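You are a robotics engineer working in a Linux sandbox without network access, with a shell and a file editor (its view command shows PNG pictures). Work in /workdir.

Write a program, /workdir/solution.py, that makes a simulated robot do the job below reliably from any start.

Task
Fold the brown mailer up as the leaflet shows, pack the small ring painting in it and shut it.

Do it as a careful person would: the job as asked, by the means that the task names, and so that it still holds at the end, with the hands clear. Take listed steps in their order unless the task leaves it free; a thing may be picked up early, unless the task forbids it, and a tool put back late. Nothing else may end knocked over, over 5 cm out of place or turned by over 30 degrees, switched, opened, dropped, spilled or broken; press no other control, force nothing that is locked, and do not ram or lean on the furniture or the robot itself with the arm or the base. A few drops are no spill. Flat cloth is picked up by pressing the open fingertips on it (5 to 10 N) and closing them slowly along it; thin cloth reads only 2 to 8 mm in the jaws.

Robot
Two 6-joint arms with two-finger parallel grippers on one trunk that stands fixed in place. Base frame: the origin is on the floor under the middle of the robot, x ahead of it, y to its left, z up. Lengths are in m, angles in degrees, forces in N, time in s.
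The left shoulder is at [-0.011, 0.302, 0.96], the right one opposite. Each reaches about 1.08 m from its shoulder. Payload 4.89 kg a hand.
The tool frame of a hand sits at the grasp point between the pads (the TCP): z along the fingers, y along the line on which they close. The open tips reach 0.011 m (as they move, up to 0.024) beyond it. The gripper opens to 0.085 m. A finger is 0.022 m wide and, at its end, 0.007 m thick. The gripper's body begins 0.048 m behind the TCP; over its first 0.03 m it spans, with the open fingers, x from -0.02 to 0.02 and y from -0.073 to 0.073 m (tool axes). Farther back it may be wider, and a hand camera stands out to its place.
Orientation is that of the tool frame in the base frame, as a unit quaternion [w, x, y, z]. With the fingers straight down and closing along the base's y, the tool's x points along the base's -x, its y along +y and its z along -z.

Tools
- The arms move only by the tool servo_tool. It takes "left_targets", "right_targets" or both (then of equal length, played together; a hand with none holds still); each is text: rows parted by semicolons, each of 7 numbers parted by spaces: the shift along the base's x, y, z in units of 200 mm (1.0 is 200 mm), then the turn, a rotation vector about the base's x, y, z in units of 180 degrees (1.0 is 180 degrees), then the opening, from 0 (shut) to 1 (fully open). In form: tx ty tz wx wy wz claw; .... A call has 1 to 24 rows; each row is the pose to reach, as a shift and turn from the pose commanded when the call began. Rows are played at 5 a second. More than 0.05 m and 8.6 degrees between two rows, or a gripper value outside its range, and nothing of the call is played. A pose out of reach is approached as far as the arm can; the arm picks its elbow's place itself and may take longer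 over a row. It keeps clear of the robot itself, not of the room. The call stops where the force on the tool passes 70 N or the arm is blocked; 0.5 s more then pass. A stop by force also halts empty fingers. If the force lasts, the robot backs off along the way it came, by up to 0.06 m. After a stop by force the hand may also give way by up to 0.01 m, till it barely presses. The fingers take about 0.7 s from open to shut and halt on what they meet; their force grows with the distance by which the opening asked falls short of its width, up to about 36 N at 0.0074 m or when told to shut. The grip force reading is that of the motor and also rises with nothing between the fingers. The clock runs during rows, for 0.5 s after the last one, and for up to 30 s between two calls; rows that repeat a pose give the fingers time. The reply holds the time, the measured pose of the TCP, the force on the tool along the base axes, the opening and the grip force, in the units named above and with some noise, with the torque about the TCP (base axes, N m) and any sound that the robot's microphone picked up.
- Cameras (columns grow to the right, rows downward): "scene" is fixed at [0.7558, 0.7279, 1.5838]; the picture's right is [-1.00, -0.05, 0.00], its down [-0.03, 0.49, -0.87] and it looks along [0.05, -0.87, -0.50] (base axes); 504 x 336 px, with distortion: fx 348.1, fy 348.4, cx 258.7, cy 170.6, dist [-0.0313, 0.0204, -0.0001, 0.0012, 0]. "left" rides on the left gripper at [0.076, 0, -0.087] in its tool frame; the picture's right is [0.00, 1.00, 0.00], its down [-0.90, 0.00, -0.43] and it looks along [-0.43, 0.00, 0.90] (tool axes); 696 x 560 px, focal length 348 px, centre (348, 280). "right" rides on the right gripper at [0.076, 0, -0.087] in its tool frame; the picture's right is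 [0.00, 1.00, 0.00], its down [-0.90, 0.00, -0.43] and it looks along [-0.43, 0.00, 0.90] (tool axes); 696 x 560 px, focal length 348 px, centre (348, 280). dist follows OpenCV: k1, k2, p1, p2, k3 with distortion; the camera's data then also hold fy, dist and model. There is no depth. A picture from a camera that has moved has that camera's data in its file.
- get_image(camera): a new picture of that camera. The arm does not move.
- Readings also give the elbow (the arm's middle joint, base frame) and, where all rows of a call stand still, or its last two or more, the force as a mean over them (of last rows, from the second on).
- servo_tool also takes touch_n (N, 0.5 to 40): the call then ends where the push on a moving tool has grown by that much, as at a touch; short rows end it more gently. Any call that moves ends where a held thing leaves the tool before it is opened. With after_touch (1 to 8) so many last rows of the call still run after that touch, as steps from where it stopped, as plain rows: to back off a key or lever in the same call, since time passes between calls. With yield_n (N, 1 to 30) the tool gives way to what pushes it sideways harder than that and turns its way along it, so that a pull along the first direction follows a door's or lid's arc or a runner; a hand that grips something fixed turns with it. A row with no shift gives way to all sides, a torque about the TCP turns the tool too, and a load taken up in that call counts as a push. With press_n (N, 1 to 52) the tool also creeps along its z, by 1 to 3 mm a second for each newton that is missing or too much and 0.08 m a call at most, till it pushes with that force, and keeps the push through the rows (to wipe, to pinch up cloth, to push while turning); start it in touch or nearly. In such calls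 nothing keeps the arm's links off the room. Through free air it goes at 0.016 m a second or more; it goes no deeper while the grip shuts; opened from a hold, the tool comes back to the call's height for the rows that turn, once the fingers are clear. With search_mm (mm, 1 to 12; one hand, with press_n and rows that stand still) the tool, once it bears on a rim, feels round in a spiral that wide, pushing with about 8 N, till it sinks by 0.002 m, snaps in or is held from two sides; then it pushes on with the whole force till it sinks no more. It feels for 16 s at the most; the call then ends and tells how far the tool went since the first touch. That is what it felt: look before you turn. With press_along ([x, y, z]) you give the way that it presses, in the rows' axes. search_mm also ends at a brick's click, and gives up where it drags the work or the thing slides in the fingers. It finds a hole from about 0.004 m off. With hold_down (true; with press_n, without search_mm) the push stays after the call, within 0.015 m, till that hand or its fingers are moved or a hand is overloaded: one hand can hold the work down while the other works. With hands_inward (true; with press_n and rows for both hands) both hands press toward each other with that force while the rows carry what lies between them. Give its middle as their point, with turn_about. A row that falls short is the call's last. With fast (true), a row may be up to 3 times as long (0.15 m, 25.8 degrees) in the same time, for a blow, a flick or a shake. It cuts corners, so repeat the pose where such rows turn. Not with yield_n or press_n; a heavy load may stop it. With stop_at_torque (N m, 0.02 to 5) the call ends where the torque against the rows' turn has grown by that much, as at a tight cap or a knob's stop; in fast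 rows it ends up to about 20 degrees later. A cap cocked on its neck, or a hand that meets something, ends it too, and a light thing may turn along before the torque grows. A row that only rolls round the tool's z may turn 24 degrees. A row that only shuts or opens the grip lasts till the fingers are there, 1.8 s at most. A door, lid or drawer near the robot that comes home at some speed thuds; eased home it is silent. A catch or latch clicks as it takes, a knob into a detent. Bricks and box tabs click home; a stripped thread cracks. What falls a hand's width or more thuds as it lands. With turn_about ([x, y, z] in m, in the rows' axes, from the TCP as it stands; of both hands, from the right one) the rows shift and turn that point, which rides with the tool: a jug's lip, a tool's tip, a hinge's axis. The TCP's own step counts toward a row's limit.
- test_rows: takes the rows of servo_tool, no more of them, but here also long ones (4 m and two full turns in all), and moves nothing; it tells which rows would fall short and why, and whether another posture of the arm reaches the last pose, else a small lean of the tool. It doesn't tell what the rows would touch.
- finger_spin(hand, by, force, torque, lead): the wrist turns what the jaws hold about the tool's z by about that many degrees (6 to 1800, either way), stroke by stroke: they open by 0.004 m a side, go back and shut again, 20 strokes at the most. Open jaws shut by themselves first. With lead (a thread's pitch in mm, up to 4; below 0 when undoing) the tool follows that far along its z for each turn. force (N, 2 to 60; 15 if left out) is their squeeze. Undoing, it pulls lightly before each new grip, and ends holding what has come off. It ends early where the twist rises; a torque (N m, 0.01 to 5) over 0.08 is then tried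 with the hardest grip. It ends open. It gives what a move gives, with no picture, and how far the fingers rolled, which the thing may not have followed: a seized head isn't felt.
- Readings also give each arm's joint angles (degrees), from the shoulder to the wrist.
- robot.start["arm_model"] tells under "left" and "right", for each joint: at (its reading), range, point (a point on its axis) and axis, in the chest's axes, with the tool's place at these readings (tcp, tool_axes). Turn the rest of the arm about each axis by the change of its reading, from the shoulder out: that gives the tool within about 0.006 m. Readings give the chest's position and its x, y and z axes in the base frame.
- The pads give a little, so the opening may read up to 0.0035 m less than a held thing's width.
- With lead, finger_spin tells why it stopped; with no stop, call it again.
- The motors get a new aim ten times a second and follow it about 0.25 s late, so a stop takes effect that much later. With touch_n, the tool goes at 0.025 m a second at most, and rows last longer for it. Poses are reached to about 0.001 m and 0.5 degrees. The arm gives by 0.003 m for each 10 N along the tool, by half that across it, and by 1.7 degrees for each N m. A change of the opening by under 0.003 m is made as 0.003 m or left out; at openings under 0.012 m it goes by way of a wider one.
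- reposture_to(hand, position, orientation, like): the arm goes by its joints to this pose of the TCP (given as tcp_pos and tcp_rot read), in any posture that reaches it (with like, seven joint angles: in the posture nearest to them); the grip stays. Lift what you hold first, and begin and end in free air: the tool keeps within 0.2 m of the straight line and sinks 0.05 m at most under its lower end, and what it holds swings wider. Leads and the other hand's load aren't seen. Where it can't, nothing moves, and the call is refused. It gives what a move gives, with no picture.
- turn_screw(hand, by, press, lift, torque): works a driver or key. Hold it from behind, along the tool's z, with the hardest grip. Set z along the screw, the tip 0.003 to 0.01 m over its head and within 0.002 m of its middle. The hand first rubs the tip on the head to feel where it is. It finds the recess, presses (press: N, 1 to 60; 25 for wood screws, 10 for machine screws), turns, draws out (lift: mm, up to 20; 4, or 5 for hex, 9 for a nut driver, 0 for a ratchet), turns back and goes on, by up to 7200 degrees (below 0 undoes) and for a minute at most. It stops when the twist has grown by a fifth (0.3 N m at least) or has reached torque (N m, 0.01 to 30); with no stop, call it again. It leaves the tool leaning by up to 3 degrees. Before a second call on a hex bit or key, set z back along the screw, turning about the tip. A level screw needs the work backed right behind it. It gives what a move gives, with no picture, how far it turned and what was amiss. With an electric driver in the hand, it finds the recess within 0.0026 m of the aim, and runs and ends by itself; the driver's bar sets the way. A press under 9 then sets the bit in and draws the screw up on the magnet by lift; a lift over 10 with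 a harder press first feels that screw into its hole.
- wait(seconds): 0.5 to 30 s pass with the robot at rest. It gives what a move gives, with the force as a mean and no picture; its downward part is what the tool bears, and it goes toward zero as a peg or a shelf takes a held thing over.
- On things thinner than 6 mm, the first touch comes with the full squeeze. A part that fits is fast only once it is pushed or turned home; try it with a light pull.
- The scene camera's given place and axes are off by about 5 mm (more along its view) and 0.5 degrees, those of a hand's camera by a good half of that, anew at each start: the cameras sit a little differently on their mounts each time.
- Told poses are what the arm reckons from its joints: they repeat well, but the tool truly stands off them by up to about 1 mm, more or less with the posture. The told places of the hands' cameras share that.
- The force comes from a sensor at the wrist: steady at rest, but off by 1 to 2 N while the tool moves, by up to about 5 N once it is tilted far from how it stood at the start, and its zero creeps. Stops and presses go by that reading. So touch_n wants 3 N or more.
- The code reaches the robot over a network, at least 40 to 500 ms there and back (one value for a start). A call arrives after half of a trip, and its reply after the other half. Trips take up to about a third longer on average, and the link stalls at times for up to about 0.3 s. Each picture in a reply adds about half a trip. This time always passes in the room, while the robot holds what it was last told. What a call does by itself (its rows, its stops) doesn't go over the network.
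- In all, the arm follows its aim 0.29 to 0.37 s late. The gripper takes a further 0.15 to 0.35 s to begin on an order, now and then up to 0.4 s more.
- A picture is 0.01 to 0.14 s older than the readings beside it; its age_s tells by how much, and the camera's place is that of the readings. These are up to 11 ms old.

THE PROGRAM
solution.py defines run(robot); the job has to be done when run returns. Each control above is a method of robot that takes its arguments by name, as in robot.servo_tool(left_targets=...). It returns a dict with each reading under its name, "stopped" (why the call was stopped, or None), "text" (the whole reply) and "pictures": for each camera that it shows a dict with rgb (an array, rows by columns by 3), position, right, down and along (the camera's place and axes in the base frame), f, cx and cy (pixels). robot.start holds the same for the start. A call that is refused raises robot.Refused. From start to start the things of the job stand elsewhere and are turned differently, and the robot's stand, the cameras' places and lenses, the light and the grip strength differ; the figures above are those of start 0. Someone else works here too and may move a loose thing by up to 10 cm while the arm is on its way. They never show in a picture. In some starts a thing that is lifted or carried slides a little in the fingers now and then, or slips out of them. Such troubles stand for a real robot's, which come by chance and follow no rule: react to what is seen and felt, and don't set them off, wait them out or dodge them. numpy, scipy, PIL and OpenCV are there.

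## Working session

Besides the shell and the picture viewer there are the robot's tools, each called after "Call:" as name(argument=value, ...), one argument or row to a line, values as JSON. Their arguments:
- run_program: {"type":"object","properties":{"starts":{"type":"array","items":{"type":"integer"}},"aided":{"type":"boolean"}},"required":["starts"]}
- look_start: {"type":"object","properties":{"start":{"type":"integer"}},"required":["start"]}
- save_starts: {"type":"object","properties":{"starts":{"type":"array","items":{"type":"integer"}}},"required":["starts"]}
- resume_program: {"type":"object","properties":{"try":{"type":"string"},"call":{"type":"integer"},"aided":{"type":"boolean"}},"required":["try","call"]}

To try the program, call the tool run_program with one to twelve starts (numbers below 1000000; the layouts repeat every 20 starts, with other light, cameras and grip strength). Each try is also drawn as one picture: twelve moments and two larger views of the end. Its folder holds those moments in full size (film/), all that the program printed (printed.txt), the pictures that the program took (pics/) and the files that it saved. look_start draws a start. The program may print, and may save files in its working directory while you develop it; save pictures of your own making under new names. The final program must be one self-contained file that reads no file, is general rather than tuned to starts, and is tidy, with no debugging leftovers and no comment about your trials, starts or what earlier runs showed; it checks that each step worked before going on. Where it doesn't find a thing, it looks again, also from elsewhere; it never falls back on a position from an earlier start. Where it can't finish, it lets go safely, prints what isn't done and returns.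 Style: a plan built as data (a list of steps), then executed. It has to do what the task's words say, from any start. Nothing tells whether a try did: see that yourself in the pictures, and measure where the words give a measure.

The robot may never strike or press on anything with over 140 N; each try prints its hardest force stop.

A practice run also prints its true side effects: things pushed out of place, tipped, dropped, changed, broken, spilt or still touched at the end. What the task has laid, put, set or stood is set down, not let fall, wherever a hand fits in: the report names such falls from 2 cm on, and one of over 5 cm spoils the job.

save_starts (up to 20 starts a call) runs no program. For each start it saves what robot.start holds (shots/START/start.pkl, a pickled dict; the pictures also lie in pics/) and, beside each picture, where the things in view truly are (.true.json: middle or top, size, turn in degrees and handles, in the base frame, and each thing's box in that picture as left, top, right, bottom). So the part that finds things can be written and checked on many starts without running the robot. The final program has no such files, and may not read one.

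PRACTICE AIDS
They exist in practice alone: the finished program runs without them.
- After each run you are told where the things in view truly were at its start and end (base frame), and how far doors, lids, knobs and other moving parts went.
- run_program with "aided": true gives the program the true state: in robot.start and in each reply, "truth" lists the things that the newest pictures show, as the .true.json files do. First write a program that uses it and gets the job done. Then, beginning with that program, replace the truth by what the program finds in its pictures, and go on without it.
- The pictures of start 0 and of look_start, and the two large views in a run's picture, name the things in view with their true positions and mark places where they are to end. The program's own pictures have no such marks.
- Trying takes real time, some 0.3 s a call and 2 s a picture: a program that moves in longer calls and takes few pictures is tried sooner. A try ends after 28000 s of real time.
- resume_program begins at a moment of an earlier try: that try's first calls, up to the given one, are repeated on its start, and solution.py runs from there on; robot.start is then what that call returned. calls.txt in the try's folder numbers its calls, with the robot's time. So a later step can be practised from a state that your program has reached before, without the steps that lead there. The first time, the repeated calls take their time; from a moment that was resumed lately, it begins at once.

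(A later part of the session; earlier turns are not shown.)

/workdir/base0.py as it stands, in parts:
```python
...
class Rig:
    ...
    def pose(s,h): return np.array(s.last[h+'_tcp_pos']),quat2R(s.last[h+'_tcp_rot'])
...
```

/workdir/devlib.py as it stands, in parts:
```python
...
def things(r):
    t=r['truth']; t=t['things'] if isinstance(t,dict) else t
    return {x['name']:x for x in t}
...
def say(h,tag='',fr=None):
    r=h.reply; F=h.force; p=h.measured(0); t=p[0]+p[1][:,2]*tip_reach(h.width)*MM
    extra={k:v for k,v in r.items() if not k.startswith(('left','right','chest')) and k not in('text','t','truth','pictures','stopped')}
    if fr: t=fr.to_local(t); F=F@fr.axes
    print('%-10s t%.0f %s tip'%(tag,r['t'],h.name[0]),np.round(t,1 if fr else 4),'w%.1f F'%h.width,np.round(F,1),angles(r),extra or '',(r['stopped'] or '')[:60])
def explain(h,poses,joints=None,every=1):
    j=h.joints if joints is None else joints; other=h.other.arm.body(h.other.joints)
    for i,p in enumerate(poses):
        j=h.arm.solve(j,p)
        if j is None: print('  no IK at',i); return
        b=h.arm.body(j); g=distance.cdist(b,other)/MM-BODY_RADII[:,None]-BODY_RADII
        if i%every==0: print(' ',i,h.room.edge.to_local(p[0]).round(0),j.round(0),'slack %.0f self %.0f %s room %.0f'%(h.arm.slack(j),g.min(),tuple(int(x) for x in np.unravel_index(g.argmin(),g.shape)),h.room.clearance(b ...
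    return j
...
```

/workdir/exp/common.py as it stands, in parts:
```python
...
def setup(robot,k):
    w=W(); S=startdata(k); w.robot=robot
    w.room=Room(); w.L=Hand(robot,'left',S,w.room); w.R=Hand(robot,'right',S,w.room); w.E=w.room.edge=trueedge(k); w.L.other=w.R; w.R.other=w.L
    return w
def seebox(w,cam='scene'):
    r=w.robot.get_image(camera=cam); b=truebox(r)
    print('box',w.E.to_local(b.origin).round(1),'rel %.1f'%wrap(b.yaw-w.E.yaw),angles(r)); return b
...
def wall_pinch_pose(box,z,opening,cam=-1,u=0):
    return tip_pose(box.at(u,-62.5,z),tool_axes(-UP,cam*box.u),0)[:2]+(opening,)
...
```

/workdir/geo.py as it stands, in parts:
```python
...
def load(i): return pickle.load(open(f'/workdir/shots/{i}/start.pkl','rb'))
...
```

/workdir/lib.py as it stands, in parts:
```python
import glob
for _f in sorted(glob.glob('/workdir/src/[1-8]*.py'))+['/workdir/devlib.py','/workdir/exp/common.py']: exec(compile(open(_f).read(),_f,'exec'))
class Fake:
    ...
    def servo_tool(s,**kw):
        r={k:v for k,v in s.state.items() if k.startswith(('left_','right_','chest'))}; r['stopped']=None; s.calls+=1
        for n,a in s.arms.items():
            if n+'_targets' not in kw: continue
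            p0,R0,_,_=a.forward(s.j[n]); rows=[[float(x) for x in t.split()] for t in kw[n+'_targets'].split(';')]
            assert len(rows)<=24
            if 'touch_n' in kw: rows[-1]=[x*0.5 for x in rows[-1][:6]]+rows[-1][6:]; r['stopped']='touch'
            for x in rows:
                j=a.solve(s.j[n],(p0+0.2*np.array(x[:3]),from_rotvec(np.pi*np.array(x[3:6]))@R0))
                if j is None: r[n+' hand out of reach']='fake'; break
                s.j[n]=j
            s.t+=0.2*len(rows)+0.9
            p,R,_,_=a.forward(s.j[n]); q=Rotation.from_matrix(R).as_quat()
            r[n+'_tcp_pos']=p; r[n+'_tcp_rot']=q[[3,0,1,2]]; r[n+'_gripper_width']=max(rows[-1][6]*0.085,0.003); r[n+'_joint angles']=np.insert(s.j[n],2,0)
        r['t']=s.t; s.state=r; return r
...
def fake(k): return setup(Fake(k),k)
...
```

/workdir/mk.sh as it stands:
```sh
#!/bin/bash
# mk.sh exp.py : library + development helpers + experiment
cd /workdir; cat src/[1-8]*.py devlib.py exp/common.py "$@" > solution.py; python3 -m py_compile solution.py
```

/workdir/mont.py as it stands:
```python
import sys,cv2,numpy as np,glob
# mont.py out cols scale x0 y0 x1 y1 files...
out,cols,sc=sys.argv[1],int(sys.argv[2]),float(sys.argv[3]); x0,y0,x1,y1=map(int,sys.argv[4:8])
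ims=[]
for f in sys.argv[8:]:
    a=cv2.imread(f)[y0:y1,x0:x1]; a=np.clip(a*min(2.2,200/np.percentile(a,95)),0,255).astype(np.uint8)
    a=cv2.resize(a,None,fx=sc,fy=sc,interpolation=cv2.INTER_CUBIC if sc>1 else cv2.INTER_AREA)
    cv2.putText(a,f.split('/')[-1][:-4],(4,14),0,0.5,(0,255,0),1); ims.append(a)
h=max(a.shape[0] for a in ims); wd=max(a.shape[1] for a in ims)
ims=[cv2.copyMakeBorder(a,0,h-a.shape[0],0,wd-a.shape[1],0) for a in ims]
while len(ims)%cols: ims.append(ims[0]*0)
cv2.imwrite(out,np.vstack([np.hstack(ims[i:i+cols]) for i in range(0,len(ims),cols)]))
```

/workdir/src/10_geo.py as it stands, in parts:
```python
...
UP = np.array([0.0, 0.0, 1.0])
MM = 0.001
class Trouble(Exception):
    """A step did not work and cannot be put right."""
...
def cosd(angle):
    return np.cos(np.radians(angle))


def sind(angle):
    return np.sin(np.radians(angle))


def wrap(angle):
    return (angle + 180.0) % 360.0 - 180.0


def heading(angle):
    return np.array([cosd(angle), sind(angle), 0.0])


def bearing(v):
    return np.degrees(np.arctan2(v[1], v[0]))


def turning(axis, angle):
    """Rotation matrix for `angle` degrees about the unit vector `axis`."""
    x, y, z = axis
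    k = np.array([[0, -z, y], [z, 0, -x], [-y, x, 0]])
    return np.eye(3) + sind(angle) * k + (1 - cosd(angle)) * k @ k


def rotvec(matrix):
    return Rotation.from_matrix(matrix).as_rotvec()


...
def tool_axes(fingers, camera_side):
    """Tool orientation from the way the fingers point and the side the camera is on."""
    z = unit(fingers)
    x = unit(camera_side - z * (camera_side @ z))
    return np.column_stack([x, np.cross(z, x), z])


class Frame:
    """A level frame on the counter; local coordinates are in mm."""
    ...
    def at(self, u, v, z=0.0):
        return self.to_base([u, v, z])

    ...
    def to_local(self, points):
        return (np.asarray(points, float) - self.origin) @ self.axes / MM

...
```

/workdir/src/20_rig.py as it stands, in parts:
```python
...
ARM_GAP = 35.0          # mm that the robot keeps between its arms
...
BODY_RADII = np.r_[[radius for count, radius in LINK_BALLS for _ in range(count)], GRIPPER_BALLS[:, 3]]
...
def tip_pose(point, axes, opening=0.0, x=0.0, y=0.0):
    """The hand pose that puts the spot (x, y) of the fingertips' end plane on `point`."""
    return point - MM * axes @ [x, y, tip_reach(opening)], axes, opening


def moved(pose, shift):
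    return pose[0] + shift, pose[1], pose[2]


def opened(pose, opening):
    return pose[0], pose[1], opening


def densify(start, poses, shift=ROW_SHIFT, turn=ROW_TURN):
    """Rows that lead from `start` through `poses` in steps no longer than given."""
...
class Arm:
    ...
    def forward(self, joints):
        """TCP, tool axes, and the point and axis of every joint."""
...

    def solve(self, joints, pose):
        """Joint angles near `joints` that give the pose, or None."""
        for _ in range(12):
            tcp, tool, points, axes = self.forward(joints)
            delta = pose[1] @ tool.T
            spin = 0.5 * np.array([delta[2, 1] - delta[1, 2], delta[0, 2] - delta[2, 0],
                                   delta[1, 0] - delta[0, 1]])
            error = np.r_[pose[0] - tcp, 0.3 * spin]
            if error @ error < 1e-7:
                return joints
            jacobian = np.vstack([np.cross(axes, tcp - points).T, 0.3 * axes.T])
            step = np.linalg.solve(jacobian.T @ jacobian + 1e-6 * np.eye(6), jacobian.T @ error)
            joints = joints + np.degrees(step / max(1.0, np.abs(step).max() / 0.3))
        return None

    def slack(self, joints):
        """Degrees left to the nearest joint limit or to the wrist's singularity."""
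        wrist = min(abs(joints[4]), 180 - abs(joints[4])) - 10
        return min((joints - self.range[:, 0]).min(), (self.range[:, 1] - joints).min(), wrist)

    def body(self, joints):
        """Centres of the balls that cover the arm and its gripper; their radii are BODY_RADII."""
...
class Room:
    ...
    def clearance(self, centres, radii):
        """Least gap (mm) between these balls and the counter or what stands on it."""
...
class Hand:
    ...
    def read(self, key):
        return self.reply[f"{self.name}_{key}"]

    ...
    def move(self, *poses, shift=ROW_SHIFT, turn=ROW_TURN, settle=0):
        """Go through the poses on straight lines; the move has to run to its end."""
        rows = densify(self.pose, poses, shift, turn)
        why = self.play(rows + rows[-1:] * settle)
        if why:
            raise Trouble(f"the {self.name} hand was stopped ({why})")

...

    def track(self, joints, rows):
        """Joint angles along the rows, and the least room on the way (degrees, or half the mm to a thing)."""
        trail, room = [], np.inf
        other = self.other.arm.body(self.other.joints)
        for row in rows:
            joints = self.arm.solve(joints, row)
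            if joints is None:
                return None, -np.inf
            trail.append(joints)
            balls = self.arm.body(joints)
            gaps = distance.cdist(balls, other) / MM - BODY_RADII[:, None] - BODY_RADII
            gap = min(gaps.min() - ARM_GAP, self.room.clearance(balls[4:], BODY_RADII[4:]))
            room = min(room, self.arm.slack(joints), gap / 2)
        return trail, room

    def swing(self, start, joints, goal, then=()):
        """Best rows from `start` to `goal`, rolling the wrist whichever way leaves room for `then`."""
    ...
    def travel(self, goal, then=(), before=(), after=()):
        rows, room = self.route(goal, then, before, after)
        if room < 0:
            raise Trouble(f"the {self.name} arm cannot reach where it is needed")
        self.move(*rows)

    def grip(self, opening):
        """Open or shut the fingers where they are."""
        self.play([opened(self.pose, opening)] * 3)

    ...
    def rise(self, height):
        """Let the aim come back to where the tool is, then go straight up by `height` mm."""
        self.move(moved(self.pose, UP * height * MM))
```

Call:
resume_program(
  try="042_start2",
  call=133,
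  aided=true,
)

```text
start 2: the program ran to its end; ended at 300 s after 22 calls; force stops 0; side effects: none; picture: runs/046_start2/film.png
truly, at the start (base frame, m): brown mailer middle [0.745, -0.301, 0.913], turned -132.0 degrees; small ring painting middle [0.99, -0.064, 0.967], turned -8.0 degrees; brown mailer inside top [0.748, -0.304, 0.914], turned -132.0 degrees; brown mailer right front ear middle [0.602, -0.329, 0.913], turned to -0.0 degrees (shut 90.0, open 0.0); brown mailer right inner wall middle [0.625, -0.434, 0.913], turned to 0.0 degrees (shut 90.0, open 0.0); brown mailer right wall top middle [0.645, -0.412, 0.913], turned to -0.0 degrees (shut 90.0, open 0.0); brown mailer right outer wall middle [0.665, -0.39, 0.913], turned to -0.0 degrees (shut 90.0, open 0.0)
truly, at the end (base frame, m): brown mailer middle [0.686, -0.219, 0.912], turned -46.0 degrees; brown mailer inside top [0.689, -0.216, 0.914], turned -46.0 degrees; brown mailer left wall top middle [0.623, -0.154, 0.965], turned to 94.2 degrees (shut 90.0, open 0.0); brown mailer left lid wing middle [0.661, -0.101, 1.027], turned to 0.0 degrees (shut 90.0, open 0.0); brown mailer left inner wall middle [0.626, -0.157, 0.939], turned to 85.0 degrees (shut 90.0, open 0.0); brown mailer left outer wall middle [0.621, -0.152, 0.939], turned to 89.5 degrees (shut 90.0, open 0.0); brown mailer lid middle [0.732, -0.174, 1.025], turned to -1.0 degrees (shut 90.0, open 0.0); brown mailer left front ear middle [0.598, -0.178, 0.938], turned to 89.5 degrees (shut 90.0, open 0.0); brown mailer right lid wing middle [0.803, -0.246, 1.027], turned to 0.3 degrees (shut 90.0, open 0.0); brown mailer left back ear middle [0.648, -0.13, 0.938], turned to 89.5 degrees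 (shut 90.0, open 0.0); brown mailer right wall top middle [0.749, -0.283, 0.966], turned to 88.9 degrees (shut 90.0, open 0.0); brown mailer tuck flap middle [0.734, -0.172, 1.108], turned to 0.0 degrees (shut 90.0, open 0.0); brown mailer right inner wall middle [0.746, -0.28, 0.94], turned to 90.3 degrees (shut 90.0, open 0.0); brown mailer right outer wall middle [0.751, -0.286, 0.939], turned to 89.5 degrees (shut 90.0, open 0.0); brown mailer front wall middle [0.642, -0.262, 0.939], turned to 89.3 degrees (shut 90.0, open 0.0); brown mailer back wall middle [0.73, -0.175, 0.939], turned to 89.2 degrees (shut 90.0, open 0.0)
truly, parts that move: brown mailer right front ear turns from 90 (shut) to 0 (open) degrees: -0 at the start, -0 to 89.5 on the way, 89.5 at the end; brown mailer right inner wall turns from 90 (shut) to 0 (open) degrees: 0 at the start, 0 to 90.3 on the way, 90.3 at the end; brown mailer right wall top turns from 90 (shut) to 0 (open) degrees: -0 at the start, -0 to 89 on the way, 88.9 at the end; brown mailer right outer wall turns from 90 (shut) to 0 (open) degrees: -0 at the start, -0 to 89.5 on the way, 89.5 at the end; brown mailer front wall turns from 90 (shut) to 0 (open) degrees: 90 at the start, 87.3 to 90 on the way, 89.3 at the end; brown mailer lid turns from 90 (shut) to 0 (open) degrees: -1.1 at the start, -1.1 to -1 on the way, -1 at the end; brown mailer tuck flap turns from 90 (shut) to 0 (open) degrees: 0 at the start, 0 to 0 on the way, 0 at the end; brown mailer left front ear turns from 90 (shut) to 0 (open) degrees: 76.6 at the start, 76.6 to 90 on the way, 89.5 at the end
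box [ 1.2 92.   0. ] rel 89.7 back 88, front 90, L back ear 78, L front ear 77 ([0.686, -0.219, 0.912], -46.0, 0)
hold       t264 r tip [38.1  0.4  5.8] w0.0 F [-0.9 -3.4 16.1] back 88, front 90, L back ear 78, L front ear 77 ([0.686, -0.219, 0.912], -46.0, 0)  
under      t272 l tip [-136.1   -8.8  -24.9] w0.0 F [-2.5 -1.5 -0.3] back 88, front 90, L back ear 78, L front ear 77, L outer 3 ([0.686, -0.219, 0.912], -46.0, 0)  
outer      t275 l tip [-95.8  -8.1  41.8] w0.0 F [-4.  -0.8 -0.2] back 87, front 87, L back ear 89, L front ear 89, L outer 88 ([0.686, -0.219, 0.912], -46.0, 0)  
vertical   t279 l tip [-73.2  -8.3  40.4] w45.5 F [-0.1 -0.1  3.4] back 87, front 88, L back ear 90, L front ear 90, L inner 12, L outer 90, L top 99 ([0.686, -0.219, 0.912], -46.0, 0)  
down       t281 l tip [-73.1  -8.   18.4] w45.9 F [ 0.7 -1.1  3.3] back 88, front 88, L back ear 90, L front ear 90, L inner 35, L outer 90, L top 99 ([0.686, -0.219, 0.912], -46.0, 0)  
closed     t286 l tip [-90.6  -8.3  12.4] w9.2 F [ 7.2 -0.6  4. ] back 88, front 88, L back ear 90, L front ear 90, L inner 109, L outer 90, L top 71 ([0.686, -0.219, 0.912], -46.0, 0)  
opened     t289 l tip [-91.1  -8.5  13.6] w30.3 F [ 1.3 -0.1  0.3] back 88, front 88, L back ear 90, L front ear 90, L inner 101, L outer 90, L top 78 ([0.686, -0.219, 0.912], -46.0, 0)  
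touch      t294 l tip [-86.9  -7.8  57.2] w0.0 F [-0.   0.3  1.5] back 89, front 89, L back ear 90, L front ear 90, L inner 97, L outer 90, L top 82 ([0.686, -0.219, 0.912], -46.0, 0) {'heard': 'click, click', 'stopped in row 1 (left hand)': "the force on the tool changed by as much as was asked; the commanded pose now lies on the row's line, as far along as the tool got"} stopped in row 1 (left hand): the force on the tool changed 
press      t296 l tip [-86.1  -8.   55.4] w0.0 F [ 0.5  0.5 16.8] back 89, front 89, L back ear 90, L front ear 90, L inner 86, L outer 90, L top 95 ([0.686, -0.219, 0.912], -46.0, 0)  
box [ 1.2 91.9  0. ] rel 89.5 L back ear 90, L front ear 90, L inner 85, L outer 90, L top 94 ([0.686, -0.219, 0.912], -46.0, 0)
```

```bash
cd /workdir; tail -1 runs/046_start2/calls.txt; ls runs/046_start2 runs/046_start2/pics runs/046_start2/film; ls pics | head -30
```

```text
155 299.9 s get_image
runs/046_start2:
calls.txt
film
film.png
pics
printed.txt
solution.py

runs/046_start2/film:
00_251s.png
01_251s.png
02_264s.png
03_264s.png
04_264s.png
05_279s.png
06_279s.png
07_296s.png
08_296s.png
09_296s.png
10_300s.png
11_300s.png

runs/046_start2/pics:
181_right.json
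181_right.png
182_right.json
182_right.png
206_left.json
206_left.png
```

View /workdir/runs/046_start2/film.png

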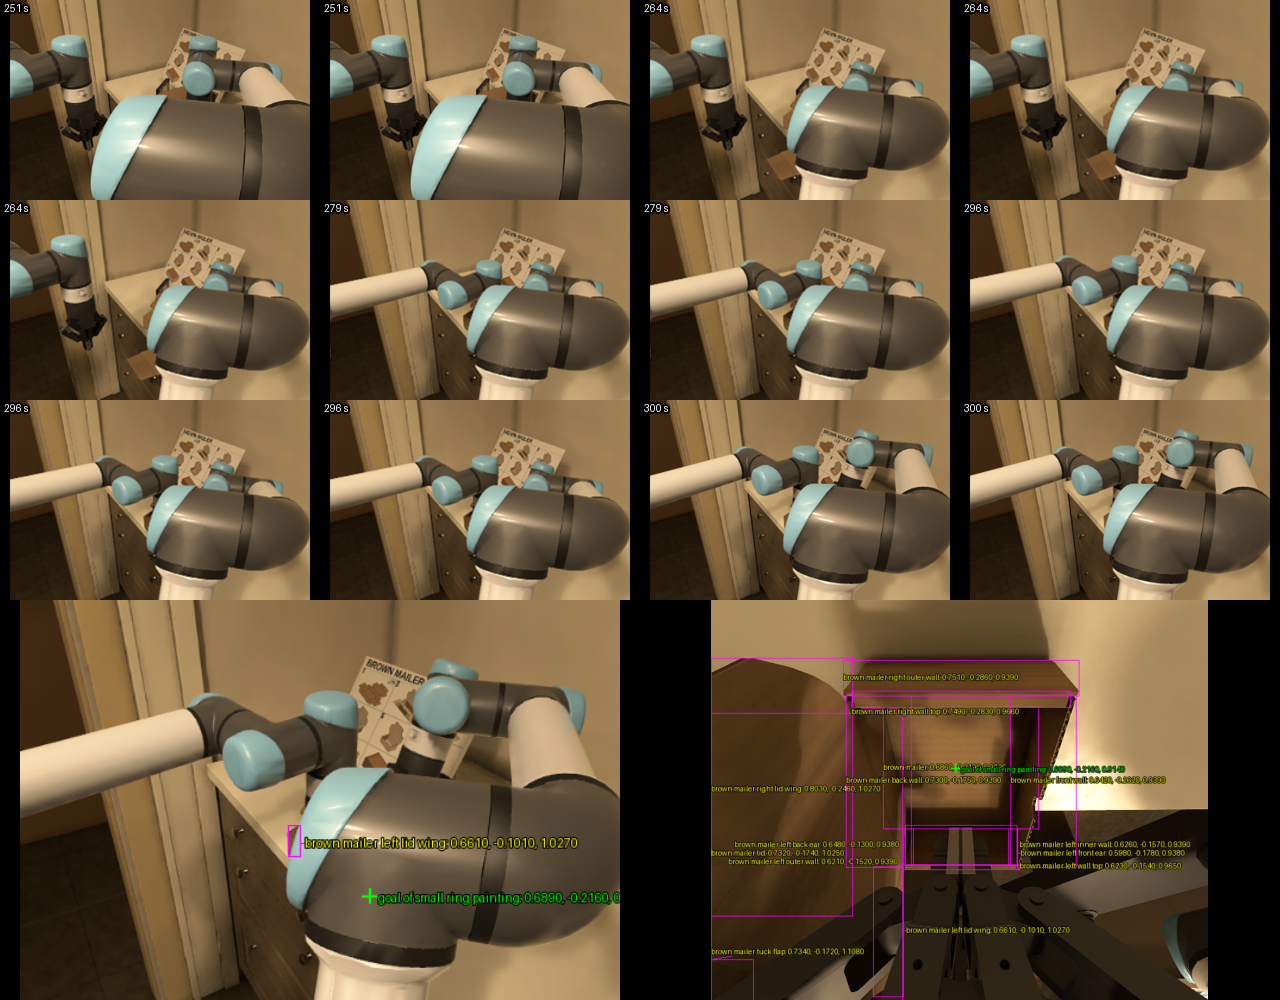

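```bash
cd /workdir; cat >> exp/common.py <<'EOF'
def look_pose(target,azimuth,tilt,dist,opening=85):
    "camera looks at the target from the azimuth, its view `tilt` degrees off the vertical; the fingers are below the view"
    view=-heading(azimuth)*sind(tilt)-UP*cosd(tilt); up=-heading(azimuth)*cosd(tilt)+UP*sind(tilt)
    z=view*cosd(25.4)+up*sind(25.4); x=up*cosd(25.4)-view*sind(25.4)
    ax=tool_axes(z,x); cam=target-view*dist*MM
    return cam-ax@np.array([0.076,0,-0.087]),ax,opening
def look_pose2(target,azimuth,tilt,dist,opening=85):
    "the same with the camera rolled over: the fingers are more upright"
    view=-heading(azimuth)*sind(tilt)-UP*cosd(tilt); up=heading(azimuth)*cosd(tilt)-UP*sind(tilt)
    z=view*cosd(25.4)+up*sind(25.4); x=up*cosd(25.4)-view*sind(25.4)
    ax=tool_axes(z,x); cam=target-view*dist*MM
    return cam-ax@np.array([0.076,0,-0.087]),ax,opening
EOF
cat > exp/e33.py <<'EOF'
def run(robot):
    w=setup(robot,2); E=w.E; L=w.L; R=w.R
    L.pose=opened(L.pose,0); R.pose=opened(R.pose,0)
    L.rise(60); L.move(moved(L.pose,-E.v*0.25)); R.rise(200)
    P=np.array([0.99,-0.064,0.967]); print(E.to_local(P),E.yaw)
    for az,tilt,d in ((-98,35,260),(-150,45,300),(-200,30,280)):
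        try:
            R.travel(look_pose2(P,az,tilt,d)); r=robot.get_image(camera='right'); print(things(r).get('small ring painting'),list(things(r)))
        except Trouble as e: print(e)
EOF
./mk.sh exp/e33.py
```

```text
(no output)
```

Call:
resume_program(
  try="046_start2",
  call=155,
  aided=true,
)

```text
start 2: the program ran to its end; ended at 306 s after 3 calls; force stops 0; side effects: none; picture: runs/047_start2/film.png
truly, at the start (base frame, m): brown mailer middle [0.745, -0.301, 0.913], turned -132.0 degrees; small ring painting middle [0.99, -0.064, 0.967], turned -8.0 degrees; brown mailer inside top [0.748, -0.304, 0.914], turned -132.0 degrees; brown mailer right front ear middle [0.602, -0.329, 0.913], turned to -0.0 degrees (shut 90.0, open 0.0); brown mailer right inner wall middle [0.625, -0.434, 0.913], turned to 0.0 degrees (shut 90.0, open 0.0); brown mailer right wall top middle [0.645, -0.412, 0.913], turned to -0.0 degrees (shut 90.0, open 0.0); brown mailer right outer wall middle [0.665, -0.39, 0.913], turned to -0.0 degrees (shut 90.0, open 0.0)
truly, at the end (base frame, m): brown mailer middle [0.686, -0.219, 0.912], turned -46.0 degrees; small ring painting middle [0.99, -0.064, 0.967], turned -8.0 degrees; brown mailer inside top [0.689, -0.216, 0.914], turned -46.0 degrees; brown mailer tuck flap middle [0.734, -0.172, 1.108], turned to 0.0 degrees (shut 90.0, open 0.0); brown mailer lid middle [0.732, -0.174, 1.025], turned to -1.0 degrees (shut 90.0, open 0.0); brown mailer right lid wing middle [0.803, -0.246, 1.027], turned to 0.3 degrees (shut 90.0, open 0.0); brown mailer left lid wing middle [0.661, -0.101, 1.027], turned to 0.0 degrees (shut 90.0, open 0.0); brown mailer left wall top middle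 [0.623, -0.154, 0.965], turned to 94.2 degrees (shut 90.0, open 0.0); brown mailer left outer wall middle [0.621, -0.152, 0.939], turned to 89.5 degrees (shut 90.0, open 0.0); brown mailer right wall top middle [0.749, -0.283, 0.966], turned to 88.9 degrees (shut 90.0, open 0.0); brown mailer left front ear middle [0.598, -0.178, 0.938], turned to 89.5 degrees (shut 90.0, open 0.0); brown mailer left inner wall middle [0.626, -0.157, 0.939], turned to 85.0 degrees (shut 90.0, open 0.0); brown mailer left back ear middle [0.648, -0.13, 0.938], turned to 89.5 degrees (shut 90.0, open 0.0); brown mailer right inner wall middle [0.746, -0.28, 0.94], turned to 90.3 degrees (shut 90.0, open 0.0); brown mailer right outer wall middle [0.751, -0.286, 0.939], turned to 89.5 degrees (shut 90.0, open 0.0); brown mailer back wall middle [0.73, -0.175, 0.939], turned to 89.2 degrees (shut 90.0, open 0.0)
truly, parts that move: brown mailer right front ear turns from 90 (shut) to 0 (open) degrees: -0 at the start, -0 to 89.5 on the way, 89.5 at the end; brown mailer right inner wall turns from 90 (shut) to 0 (open) degrees: 0 at the start, 0 to 90.3 on the way, 90.3 at the end; brown mailer right wall top turns from 90 (shut) to 0 (open) degrees: -0 at the start, -0 to 89 on the way, 88.9 at the end; brown mailer right outer wall turns from 90 (shut) to 0 (open) degrees: -0 at the start, -0 to 89.5 on the way, 89.5 at the end; brown mailer front wall turns from 90 (shut) to 0 (open) degrees: 90 at the start, 87.3 to 90 on the way, 89.3 at the end; brown mailer lid turns from 90 (shut) to 0 (open) degrees: -1.1 at the start, -1.1 to -1 on the way, -1 at the end; brown mailer tuck flap turns from 90 (shut) to 0 (open) degrees: 0 at the start, 0 to 0 on the way, 0 at the end; brown mailer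 left front ear turns from 90 (shut) to 0 (open) degrees: 76.6 at the start, 76.6 to 90 on the way, 89.5 at the end
[-324.0828  194.6824   56.    ] -135.5
NO ROOM right -inf
the right arm cannot reach where it is needed
NO ROOM right -inf
the right arm cannot reach where it is needed
NO ROOM right -inf
the right arm cannot reach where it is needed
```

```bash
cd /workdir; cut -c1-400 runs/047_start2/printed.txt | head -30; ls runs/047_start2/pics; ./py mont.py v/a.png 2 1 0 0 696 560 runs/047_start2/pics/*right.png
```

```text
[-324.0828  194.6824   56.    ] -135.5
NO ROOM right -inf
the right arm cannot reach where it is needed
NO ROOM right -inf
the right arm cannot reach where it is needed
NO ROOM right -inf
the right arm cannot reach where it is needed
207_left.json
207_left.png[ WARN:0@0.014] global loadsave.cpp:275 findDecoder imread_('runs/047_start2/pics/*right.png'): can't open/read file: check file path/integrity
Traceback (most recent call last):
  File "/workdir/mont.py", line 6, in <module>
    a=cv2.imread(f)[y0:y1,x0:x1]; a=np.clip(a*min(2.2,200/np.percentile(a,95)),0,255).astype(np.uint8)
      ~~~~~~~~~~~~~^^^^^^^^^^^^^
TypeError: 'NoneType' object is not subscriptable
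```

View /workdir/v/a.png

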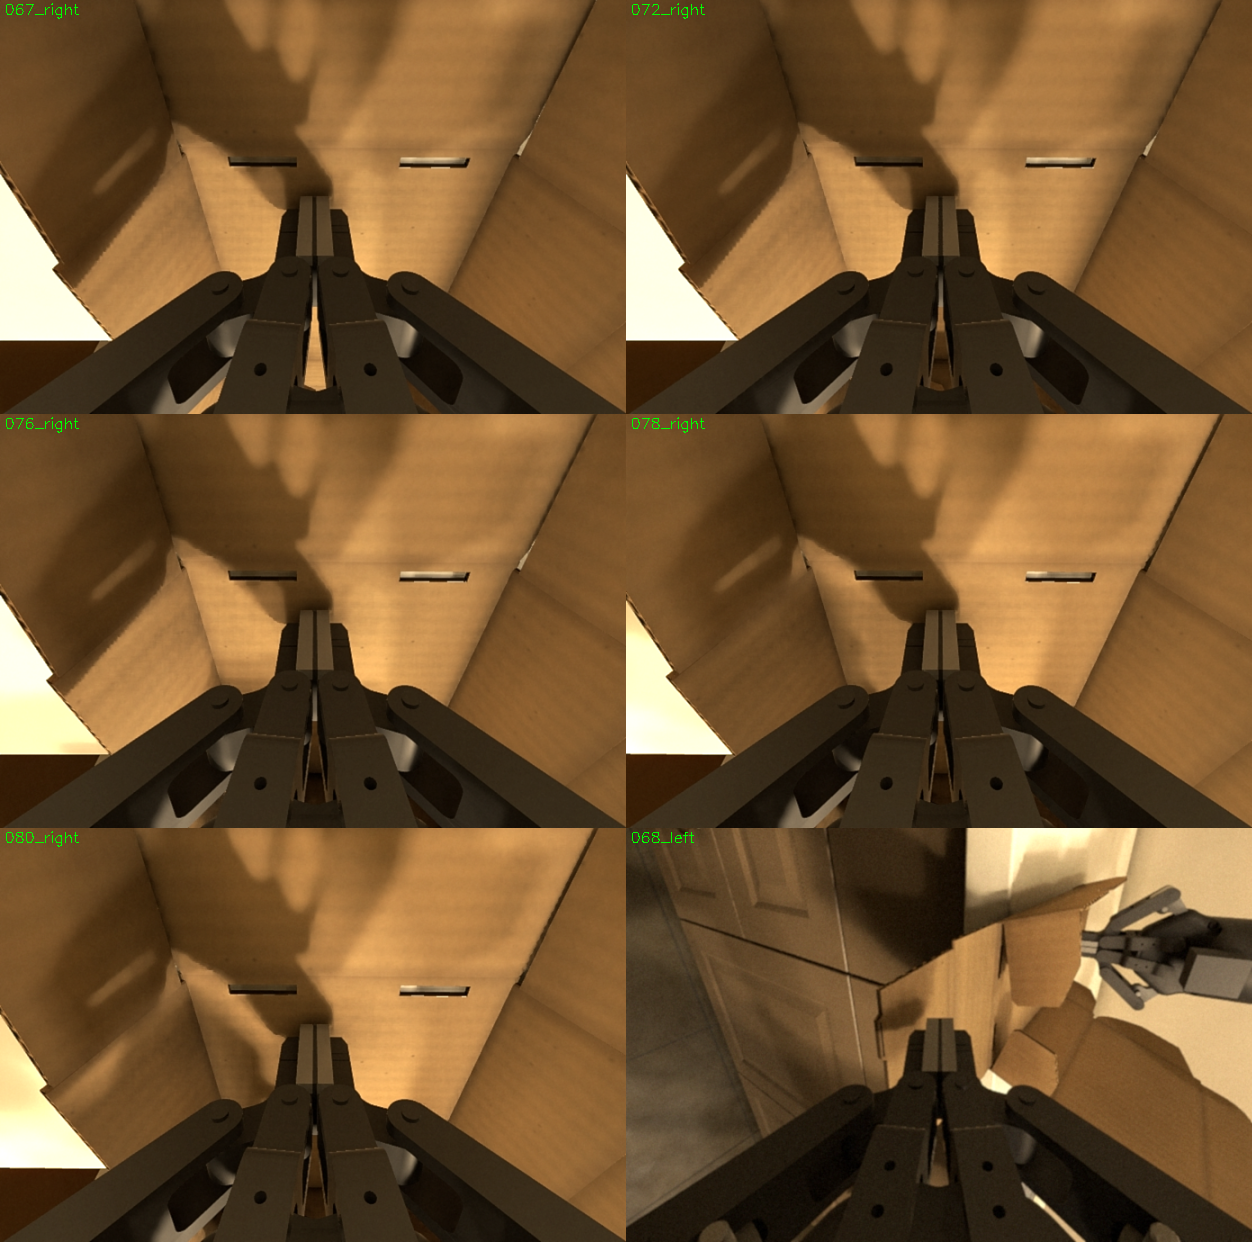

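```bash
cd /workdir; cat shots/2/pics/*scene.true.json 2>/dev/null | python3 -c "
import json,sys
d=json.load(sys.stdin); d=d['things'] if isinstance(d,dict) else d
for t in d:
    if 'paint' in t['name']: print(t)"; ls shots/2 shots/2/pics; cat > exp/t4.py <<'EOF'
from lib import *
PT={0:(1.008,-0.072,85),1:(.91,-.098,79),2:(.99,-.064,-8),3:(.948,-.052,179),4:(.978,-.018,58),5:(.903,-.056,82),6:(.979,-.019,51),7:(.918,-.03,159),8:(1.005,-.013,19),9:(.812,.344,3),10:(1.006,-.042,59),11:(1.012,-.063,-55),12:(.89,-.107,119),13:(1.049,-.051,98),14:(.951,-.121,147),15:(.953,-.108,22),16:(.969,-.001,99),17:(.999,.021,37),18:(.917,-.093,31),19:(.946,-.097,-18)}
if __name__=='__main__':
  for k,(x,y,yaw) in PT.items():
    w=fake(k); s='%2d E%s'%(k,w.E.to_local([x,y,0.911])[:2].round(0))
    for h in (w.L,w.R):
        d=np.array([x,y,0])-h.arm.base*[1,1,0]
        s+='  %s base %s d %.0f  ang(yaw axis) %.0f'%(h.name[0],h.arm.base.round(2),np.linalg.norm(d)/MM,abs(wrap(2*(bearing(d)-yaw)))/2)
    print(s)
  print(w.L.arm.points,w.L.arm.axes)
EOF
./py exp/t4.py
```

```text
{'name': 'small ring painting', 'centre': [0.99, -0.064, 0.967], 'size': [0.127, 0.089, 0.017], 'yaw': -8.0, 'tilt': 90, 'foot_top_z': [0.923, 1.012], 'box': [245, 131, 268, 181]}
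shots/2:
pics
start.pkl

shots/2/pics:
000_left.json
000_left.png
000_left.true.json
000_right.json
000_right.png
000_right.true.json
000_scene.json
000_scene.png
000_scene.true.json
 0 E[-331.  215.]  l base [0.06 0.42 0.96] d 1068  ang(yaw axis) 68  r base [ 0.06 -0.42  0.96] d 1010  ang(yaw axis) 65
 1 E[-235.  148.]  l base [0.06 0.42 0.96] d 996  ang(yaw axis) 70  r base [ 0.06 -0.42  0.96] d 909  ang(yaw axis) 58
 2 E[-324.  195.]  l base [0.06 0.42 0.96] d 1048  ang(yaw axis) 19  r base [ 0.06 -0.42  0.96] d 996  ang(yaw axis) 29
 3 E[-294.  158.]  l base [0.06 0.42 0.96] d 1006  ang(yaw axis) 27  r base [ 0.06 -0.42  0.96] d 961  ang(yaw axis) 24
 4 E[-339.  151.]  l base [0.06 0.42 0.96] d 1017  ang(yaw axis) 83  r base [ 0.06 -0.42  0.96] d 1002  ang(yaw axis) 34
 5 E[-260.  131.]  l base [0.06 0.42 0.96] d 968  ang(yaw axis) 69  r base [ 0.06 -0.42  0.96] d 918  ang(yaw axis) 59
 6 E[-348.  157.]  l base [0.06 0.42 0.96] d 1018  ang(yaw axis) 77  r base [ 0.06 -0.42  0.96] d 1003  ang(yaw axis) 27
 7 E[-297.  108.]  l base [0.06 0.42 0.96] d 969  ang(yaw axis) 7  r base [ 0.06 -0.42  0.96] d 943  ang(yaw axis) 45
 8 E[-362.  152.]  l base [0.06 0.42 0.96] d 1040  ang(yaw axis) 44  r base [ 0.06 -0.42  0.96] d 1029  ang(yaw axis) 4
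 9 E[ 69. 234.]  l base [0.06 0.42 0.96] d 756  ang(yaw axis) 9  r base [ 0.06 -0.42  0.96] d 1072  ang(yaw axis) 42
10 E[-342.  140.]  l base [0.06 0.42 0.96] d 1053  ang(yaw axis) 85  r base [ 0.06 -0.42  0.96] d 1019  ang(yaw axis) 37
11 E[-332.  203.]  l base [0.06 0.42 0.96] d 1068  ang(yaw axis) 28  r base [ 0.06 -0.42  0.96] d 1017  ang(yaw axis) 76
12 E[-214.  138.]  l base [0.06 0.42 0.96] d 983  ang(yaw axis) 29  r base [ 0.06 -0.42  0.96] d 887  ang(yaw axis) 82
13 E[-366.  216.]  l base [0.06 0.42 0.96] d 1095  ang(yaw axis) 57  r base [ 0.06 -0.42  0.96] d 1056  ang(yaw axis) 78
14 E[-247.  198.]  l base [0.06 0.42 0.96] d 1042  ang(yaw axis) 2  r base [ 0.06 -0.42  0.96] d 940  ang(yaw axis) 52
15 E[-258.  180.]  l base [0.06 0.42 0.96] d 1037  ang(yaw axis) 53  r base [ 0.06 -0.42  0.96] d 946  ang(yaw axis) 3
16 E[-345.  146.]  l base [0.06 0.42 0.96] d 1002  ang(yaw axis) 56  r base [ 0.06 -0.42  0.96] d 1001  ang(yaw axis) 74
17 E[-382.  138.]  l base [0.06 0.42 0.96] d 1020  ang(yaw axis) 60  r base [ 0.06 -0.42  0.96] d 1037  ang(yaw axis) 12
18 E[-252.  167.]  l base [0.06 0.42 0.96] d 999  ang(yaw axis) 62  r base [ 0.06 -0.42  0.96] d 917  ang(yaw axis) 10
19 E[-261.  183.]  l base [0.06 0.42 0.96] d 1026  ang(yaw axis) 12  r base [ 0.06 -0.42  0.96] d 943  ang(yaw axis) 38
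[[ 0.06    0.4201  0.96  ]
 [-0.0239  0.3106  0.96  ]
 [ 0.0795  0.3964  1.3839]
 [ 0.3861  0.1613  1.4502]
 [ 0.3089  0.0605  1.4502]
 [ 0.3881 -0.0004  1.3502]] [[ 0.      0.     -1.    ]
 [ 0.6083  0.7937  0.    ]
 [ 0.6083  0.7937  0.    ]
 [-0.6083 -0.7937  0.    ]
 [ 0.7937 -0.6083 -0.0009]
 [ 0.0017  0.0008  1.    ]]
```

```bash
cd /workdir; cat > exp/t5.py <<'EOF'
from lib import *
exec(open('/workdir/exp/t4.py').read().split("if __name__")[0].split('\n',1)[1])
for k,(x,y,yaw) in PT.items():
    w=fake(k); print(k)
    for h in (w.L,w.R):
        for s in (0,180):
            a=heading(yaw+s); res=''; 
            C=np.array([x,y,0.967])
            j=h.joints; ok=False
            for tau in (0,15,30,45,60,75,85):
                f=-UP*cosd(tau)-a*sind(tau)
                spot=C+MM*(a*min(45,tau*1.5)+UP*(22 if tau<70 else 18))
                best=-99
                for cam in (1,-1):
                    if cam<0 and tau>40: continue
                    ax=tool_axes(f,cam*(UP*sind(tau)-a*cosd(tau)))
                    p=tip_pose(spot,ax,17)
                    q=moved(p,UP*0.035)
                    h.other.reply=h.other.reply
                    rows,trail,room=h.swing(h.pose,h.joints,q,[p])
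                    if trail: best=max(best,min(h.arm.slack(t) for t in trail[-3:]))
                res+=' %4.0f'%best if best>-99 else '    .'
                ok|=best>0
            if ok: print('    ',h.name[0],'dir %4.0f'%wrap(yaw+s-w.E.yaw-90),res)
EOF
./py exp/t5.py
```

```text
0
1
     r dir  -56     .    0   36   36   20    5   -4
2
     l dir -142     .    .    .    6    3   -0   -3
     r dir -142     .    .   30   15   10    3   -2
3
     l dir -136     .    .   27   13    9    3   -2
     r dir -136     .    .   47   10    6    1   -3
4
     r dir  -77     .    .   21   38   31   17    3
5
     l dir  127     .    .    .    .    .    6    .
     r dir  -53     .    .   32   36   20    5   -4
6
     r dir  -84     .    .   29   30   23   11    1
7
     l dir -156     .    .   50   -4   -4   -5   -5
     r dir -156     .    .   38   33   26   13    1
8
     l dir -116     .    .    .    1   24   11    .
     r dir -116     .    .   26   -2   -3   -4   -5
9
     l dir    4    53    1    .    .    .    .    .
     l dir -176    53   77   63   -4   -4   -4   -5
10
     r dir  -76     .    .    .   35   32   19    4
11
     l dir  170     .    .    .   21   23   11    1
12
     l dir  164     .    .   36   32   25   12    1
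     r dir  164     .    .    .   10   18    5   -4
13
14
     l dir -168     .    .   18    3    1   -2   -4
     r dir -168     .    .   32   40   33   19    4
15
     r dir -113     .   19   57    5    3   -1   -4
16
     l dir  144     .    .    .    .   21    7   -1
17
     r dir  -98     .    .   19   13    9    3   -2
18
     r dir -104     .   33   63   13    9    3   -2
19
     l dir -153     .    .   25   -1   -2   -3   -4
     r dir -153     .    .   44   25   18    8   -0
```

```bash
cd /workdir; tail -1 runs/047_start2/calls.txt; cat >> exp/common.py <<'EOF'
def slide_box(w,box,goal,cam,turn=None):
    R=w.R; turn=wrap(goal.yaw-box.yaw) if turn is None else turn
    turns=[Frame(box.origin+t*(goal.origin-box.origin),box.yaw+t*turn) for t in np.linspace(0,1,int(abs(turn)/7.5)+6)]
    P=[wall_pinch_pose(b,22.5,0,cam) for b in turns]
    R.travel(wall_pinch_pose(box,120,30,cam),after=[wall_pinch_pose(box,22,30,cam)],then=P); R.grip(0); say(R,'pinched',box)
    R.move(*P); R.grip(30); R.rise(90); return seebox(w,'right')
def painting_pose(C,a,tau,opening,back=0):
    f=-UP*cosd(tau)-a*sind(tau); spot=C+MM*(a*min(35,tau)+UP*18)-f*back*MM
    return tip_pose(spot,tool_axes(f,UP*sind(tau)-a*cosd(tau)),17)[:2]+(opening,)
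EOF
cat > exp/e33.py <<'EOF'
def run(robot):
    w=setup(robot,2); E=w.E; L=w.L; R=w.R
    L.pose=opened(L.pose,0); R.pose=opened(R.pose,0)
    box=Frame(E.at(1.2,91.9),E.yaw+89.5)
    box=slide_box(w,box,Frame(E.at(60,210),E.yaw),1)
    C=np.array([0.99,-0.064,0.967]); a=heading(172)
    R.rise(150)
    for back,tau,yaw in ((200,45,0),(150,55,25),(150,55,-35),(80,45,0)):
        p=painting_pose(C,turning(UP,yaw)@a,tau,50,back)
        try: R.travel(p); r=robot.get_image(camera='right')
        except Trouble as e: print(e)
EOF
./mk.sh exp/e33.py
```

```text
158 306.0 s servo_tool
```

Call:
resume_program(
  try="047_start2",
  call=158,
  aided=true,
)

```text
start 2: the program crashed; ended at 306 s after 0 calls; force stops 0; side effects: none; picture: runs/048_start2/film.png
truly, at the start (base frame, m): brown mailer middle [0.745, -0.301, 0.913], turned -132.0 degrees; small ring painting middle [0.99, -0.064, 0.967], turned -8.0 degrees; brown mailer inside top [0.748, -0.304, 0.914], turned -132.0 degrees; brown mailer right front ear middle [0.602, -0.329, 0.913], turned to -0.0 degrees (shut 90.0, open 0.0); brown mailer right inner wall middle [0.625, -0.434, 0.913], turned to 0.0 degrees (shut 90.0, open 0.0); brown mailer right wall top middle [0.645, -0.412, 0.913], turned to -0.0 degrees (shut 90.0, open 0.0); brown mailer right outer wall middle [0.665, -0.39, 0.913], turned to -0.0 degrees (shut 90.0, open 0.0)
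truly, at the end (base frame, m): brown mailer middle [0.686, -0.219, 0.912], turned -46.0 degrees; small ring painting middle [0.99, -0.064, 0.967], turned -8.0 degrees; brown mailer inside top [0.689, -0.216, 0.914], turned -46.0 degrees; brown mailer tuck flap middle [0.734, -0.172, 1.108], turned to 0.0 degrees (shut 90.0, open 0.0); brown mailer lid middle [0.732, -0.174, 1.025], turned to -1.0 degrees (shut 90.0, open 0.0); brown mailer right lid wing middle [0.803, -0.246, 1.027], turned to 0.3 degrees (shut 90.0, open 0.0); brown mailer left lid wing middle [0.661, -0.101, 1.027], turned to 0.0 degrees (shut 90.0, open 0.0); brown mailer left wall top middle [0.623, -0.154, 0.965], turned to 94.2 degrees (shut 90.0, open 0.0); brown mailer left outer wall middle [0.621, -0.152, 0.939], turned to 89.5 degrees (shut 90.0, open 0.0); brown mailer right wall top middle [0.749, -0.283, 0.966], turned to 88.9 degrees (shut 90.0, open 0.0); brown mailer left front ear middle [0.598, -0.178, 0.938], turned to 89.5 degrees (shut 90.0, open 0.0); brown mailer left inner wall middle [0.626, -0.157, 0.939], turned to 85.0 degrees (shut 90.0, open 0.0); brown mailer left back ear middle [0.648, -0.13, 0.938], turned to 89.5 degrees (shut 90.0, open 0.0); brown mailer right inner wall middle [0.746, -0.28, 0.94], turned to 90.3 degrees (shut 90.0, open 0.0); brown mailer right outer wall middle [0.751, -0.286, 0.939], turned to 89.5 degrees (shut 90.0, open 0.0); brown mailer back wall middle [0.73, -0.175, 0.939], turned to 89.2 degrees (shut 90.0, open 0.0)
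truly, parts that move: brown mailer right front ear turns from 90 (shut) to 0 (open) degrees: -0 at the start, -0 to -0 on the way, -0 at the end; brown mailer right inner wall turns from 90 (shut) to 0 (open) degrees: 0 at the start, 0 to 90.3 on the way, 90.3 at the end; brown mailer right wall top turns from 90 (shut) to 0 (open) degrees: -0 at the start, -0 to 88.9 on the way, 88.9 at the end; brown mailer right outer wall turns from 90 (shut) to 0 (open) degrees: -0 at the start, -0 to 89.5 on the way, 89.5 at the end; brown mailer left wall top turns from 90 (shut) to 0 (open) degrees: 94.2 at the start, 94.2 to 94.2 on the way, 94.2 at the end; brown mailer left lid wing turns from 90 (shut) to 0 (open) degrees: 0 at the start, 0 to 0 on the way, 0 at the end; brown mailer left inner wall turns from 90 (shut) to 0 (open) degrees: 85 at the start, 85 to 85 on the way, 85 at the end; brown mailer left outer wall turns from 90 (shut) to 0 (open) degrees: 89.5 at the start, 89.5 to 89.5 on the way, 89.5 at the end
NO ROOM right -inf
Traceback (most recent call last):
  File "solution.py", line 590, in run
    box=slide_box(w,box,Frame(E.at(60,210),E.yaw),1)
  File "solution.py", line 581, in slide_box
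    R.travel(wall_pinch_pose(box,120,30,cam),after=[wall_pinch_pose(box,22,30,cam)],then=P); R.grip(0); say(R,'pinched',box)
    ~~~~~~~~^^^^^^^^^^^^^^^^^^^^^^^^^^^^^^^^^^^^^^^^^^^^^^^^^^^^^^^^^^^^^^^^^^^^^^^^^^^^^^^
  File "solution.py", line 428, in _dev_travel
    _travel(s,goal,then,before,after)
    ~~~~~~~^^^^^^^^^^^^^^^^^^^^^^^^^^
  File "solution.py", line 311, in travel
    raise Trouble(f"the {self.name} arm cannot reach where it is needed")
<run_path>.Trouble: the right arm cannot reach where it is needed
```

```bash
cd /workdir; ls runs/048_start2/pics; rm -f v/a.png; ./py mont.py v/a.png 2 1 0 0 696 560 $(ls runs/048_start2/pics/*right.png | tail -4)
```

```text
ls: cannot access 'runs/048_start2/pics': No such file or directory
ls: cannot access 'runs/048_start2/pics/*right.png': No such file or directory
Traceback (most recent call last):
  File "/workdir/mont.py", line 9, in <module>
    h=max(a.shape[0] for a in ims); wd=max(a.shape[1] for a in ims)
ValueError: max() iterable argument is empty
```

View /workdir/v/a.png

```text
The path /workdir/v/a.png does not exist. Please provide a valid path.
```

```bash
cd /workdir; python3 - <<'EOF'
import re
s=open('src/10_geo.py').read()
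s=s.replace('''def rotvec(matrix):''','''def cross(a, b):
    return np.array([a[1] * b[2] - a[2] * b[1], a[2] * b[0] - a[0] * b[2], a[0] * b[1] - a[1] * b[0]])


def angle_about(axis, a, b):
    """The turn (degrees) about the unit vector `axis` that takes `a` toward `b`."""
    return np.degrees(np.arctan2(axis @ cross(a, b), a @ b - (a @ axis) * (b @ axis)))


def rotvec(matrix):''').replace("np.cross(z, x)","cross(z, x)")
open('src/10_geo.py','w').write(s)
s=open('src/20_rig.py').read()
a=s.index("    def solve(self, joints, pose):"); b=s.index("    def slack(self")
s=s[:a]+'''    def solve(self, pose):
        """The joint angles that give the pose in the arm's present posture, or None if it is too far."""
        p, a = self.points, self.axes
        centre = p[4] + a[4] * ((p[5] - p[4]) @ a[4])
        spin = pose[1] @ self.tool.T
        wrist = pose[0] + spin @ (centre - self.tcp) - p[0]
        offset = (centre - p[0]) @ a[1] / np.hypot(wrist[0], wrist[1])
        if abs(offset) >= 1:
            return None
        across = np.sign(cross(centre - p[0], a[1])[2]) * np.degrees(np.arccos(offset))
        pan = angle_about(a[0], a[1], heading(bearing(wrist) + across))
        undo = turning(a[0], -pan)
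        wrist, spin = undo @ wrist + p[0], undo @ spin
        pitch = angle_about(a[1], cross(a[1], a[5]), cross(a[1], spin @ a[5]))
        pitched = turning(a[1], pitch)
        yaw = angle_about(a[4], a[5], pitched.T @ spin @ a[5])
        roll = angle_about(a[5], a[4], (pitched @ turning(a[4], yaw)).T @ spin @ a[4])
        upper, fore, span = (v - a[1] * (v @ a[1]) for v in
                             (p[2] - p[1], p[3] - p[2], wrist - pitched @ (centre - p[3]) - p[1]))
        bend = (span @ span - upper @ upper - fore @ fore) / (2 * np.sqrt((upper @ upper) * (fore @ fore)))
        if abs(bend) >= 1:
            return None
        bent = angle_about(a[1], upper, fore)
        elbow = np.sign(bent) * np.degrees(np.arccos(bend)) - bent
        lift = angle_about(a[1], upper + turning(a[1], elbow) @ fore, span)
        change = [pan, lift, elbow * (a[2] @ a[1]), (pitch - lift - elbow) * (a[3] @ a[1]), yaw, roll]
        middle = self.range.mean(axis=1)
        return middle + wrap(self.zero + change - middle)

'''+s[b:]
a=s.index("    def track(self, joints, rows):"); b=s.index("    def grip(self")
s=s[:a]+'''    def room_along(self, rows):
        """The least room that these rows leave: degrees to a joint's limit, or half the mm to a thing."""
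        room, last = np.inf, None
        other = self.other.arm.body(self.other.joints)
        for row in rows:
            joints = self.arm.solve(row)
            if joints is None or (last is not None and np.abs(joints - last).max() > 90):
                return -np.inf
            balls, last = self.arm.body(joints), joints
            gaps = distance.cdist(balls, other) / MM - BODY_RADII[:, None] - BODY_RADII
            gap = min(gaps.min() - ARM_GAP, self.room.clearance(balls[4:], BODY_RADII[4:]))
            room = min(room, self.arm.slack(joints), gap / 2)
        return room

    def swing(self, start, goal):
        """Rows along the straight line to `goal`, the wrist turning the way its joints allow."""
        first, last = self.arm.solve(start), self.arm.solve(goal)
        if first is None or last is None:
            return densify(start, [goal])
        count = int(np.abs(last - first).max() // 30) + 1
        return densify(start, [(start[0] + part * (goal[0] - start[0]),
                                self.arm.forward(first + part * (last - first))[1], goal[2])
                               for part in np.arange(1, count) / count] + [goal])

    def route(self, goal, then=(), before=(), after=()):
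        """Rows via `before` to `goal` and on via `after`, and the room they and the poses `then` leave."""
        rows = densify(self.pose, before)
        rows += self.swing(rows[-1] if rows else self.pose, goal) + densify(goal, after)
        return rows, self.room_along(rows + densify(rows[-1], then))

    def travel(self, goal, then=(), before=(), after=()):
        rows, room = self.route(goal, then, before, after)
        if room < 0:
            raise Trouble(f"the {self.name} arm cannot reach where it is needed")
        self.move(*rows)

'''+s[b:]
open('src/20_rig.py','w').write(s)
s=open('devlib.py').read().replace("j=h.arm.solve(j,p)\n        if j is None: print('  no IK at',i); return","j=h.arm.solve(p)\n        if j is None: print('  no IK at',i,h.room.edge.to_local(p[0]).round(0)); continue")
open('devlib.py','w').write(s)
s=open('lib.py').read().replace("a.solve(s.j[n],(p0","a.solve((p0"); s=s[:s.index("def explain")]
open('lib.py','w').write(s)
EOF
cat > exp/t6.py <<'EOF'
from lib import *
import time
rng=np.random.default_rng(0)
for k in (0,2,9):
  w=fake(k)
  for h in (w.L,w.R):
    worst=0;t=time.time();n=0
    for i in range(500):
        j=h.joints+rng.uniform(-1,1,6)*[60,30,60,100,70,140]; j[5]=wrap(j[5])
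        p,R,_,_=h.arm.forward(j); q=h.arm.solve((p,R))
        if q is None: n+=1; continue
        p2,R2,_,_=h.arm.forward(q); worst=max(worst,np.linalg.norm(p2-p)/MM,np.abs(R2-R).max()*100); n+=np.abs(q-j).max()>3
    print(k,h.name,worst,n,(time.time()-t)/500)
EOF
./py exp/t6.py
```

```text
0 left 0.021376922294385804 24 0.0003675384521484375
0 right 0.05595799550290094 50 0.0003477783203125
2 left 0.11717557992512954 12 0.0003865976333618164
2 right 0.09021168143297453 73 0.0003661403656005859
9 left 0.08052165037860291 44 0.0003661031723022461
9 right 0.1281254240213715 15 0.000355708122253418
```

```bash
cd /workdir; ./mk.sh exp/e33.py
```

```text
(no output)
```

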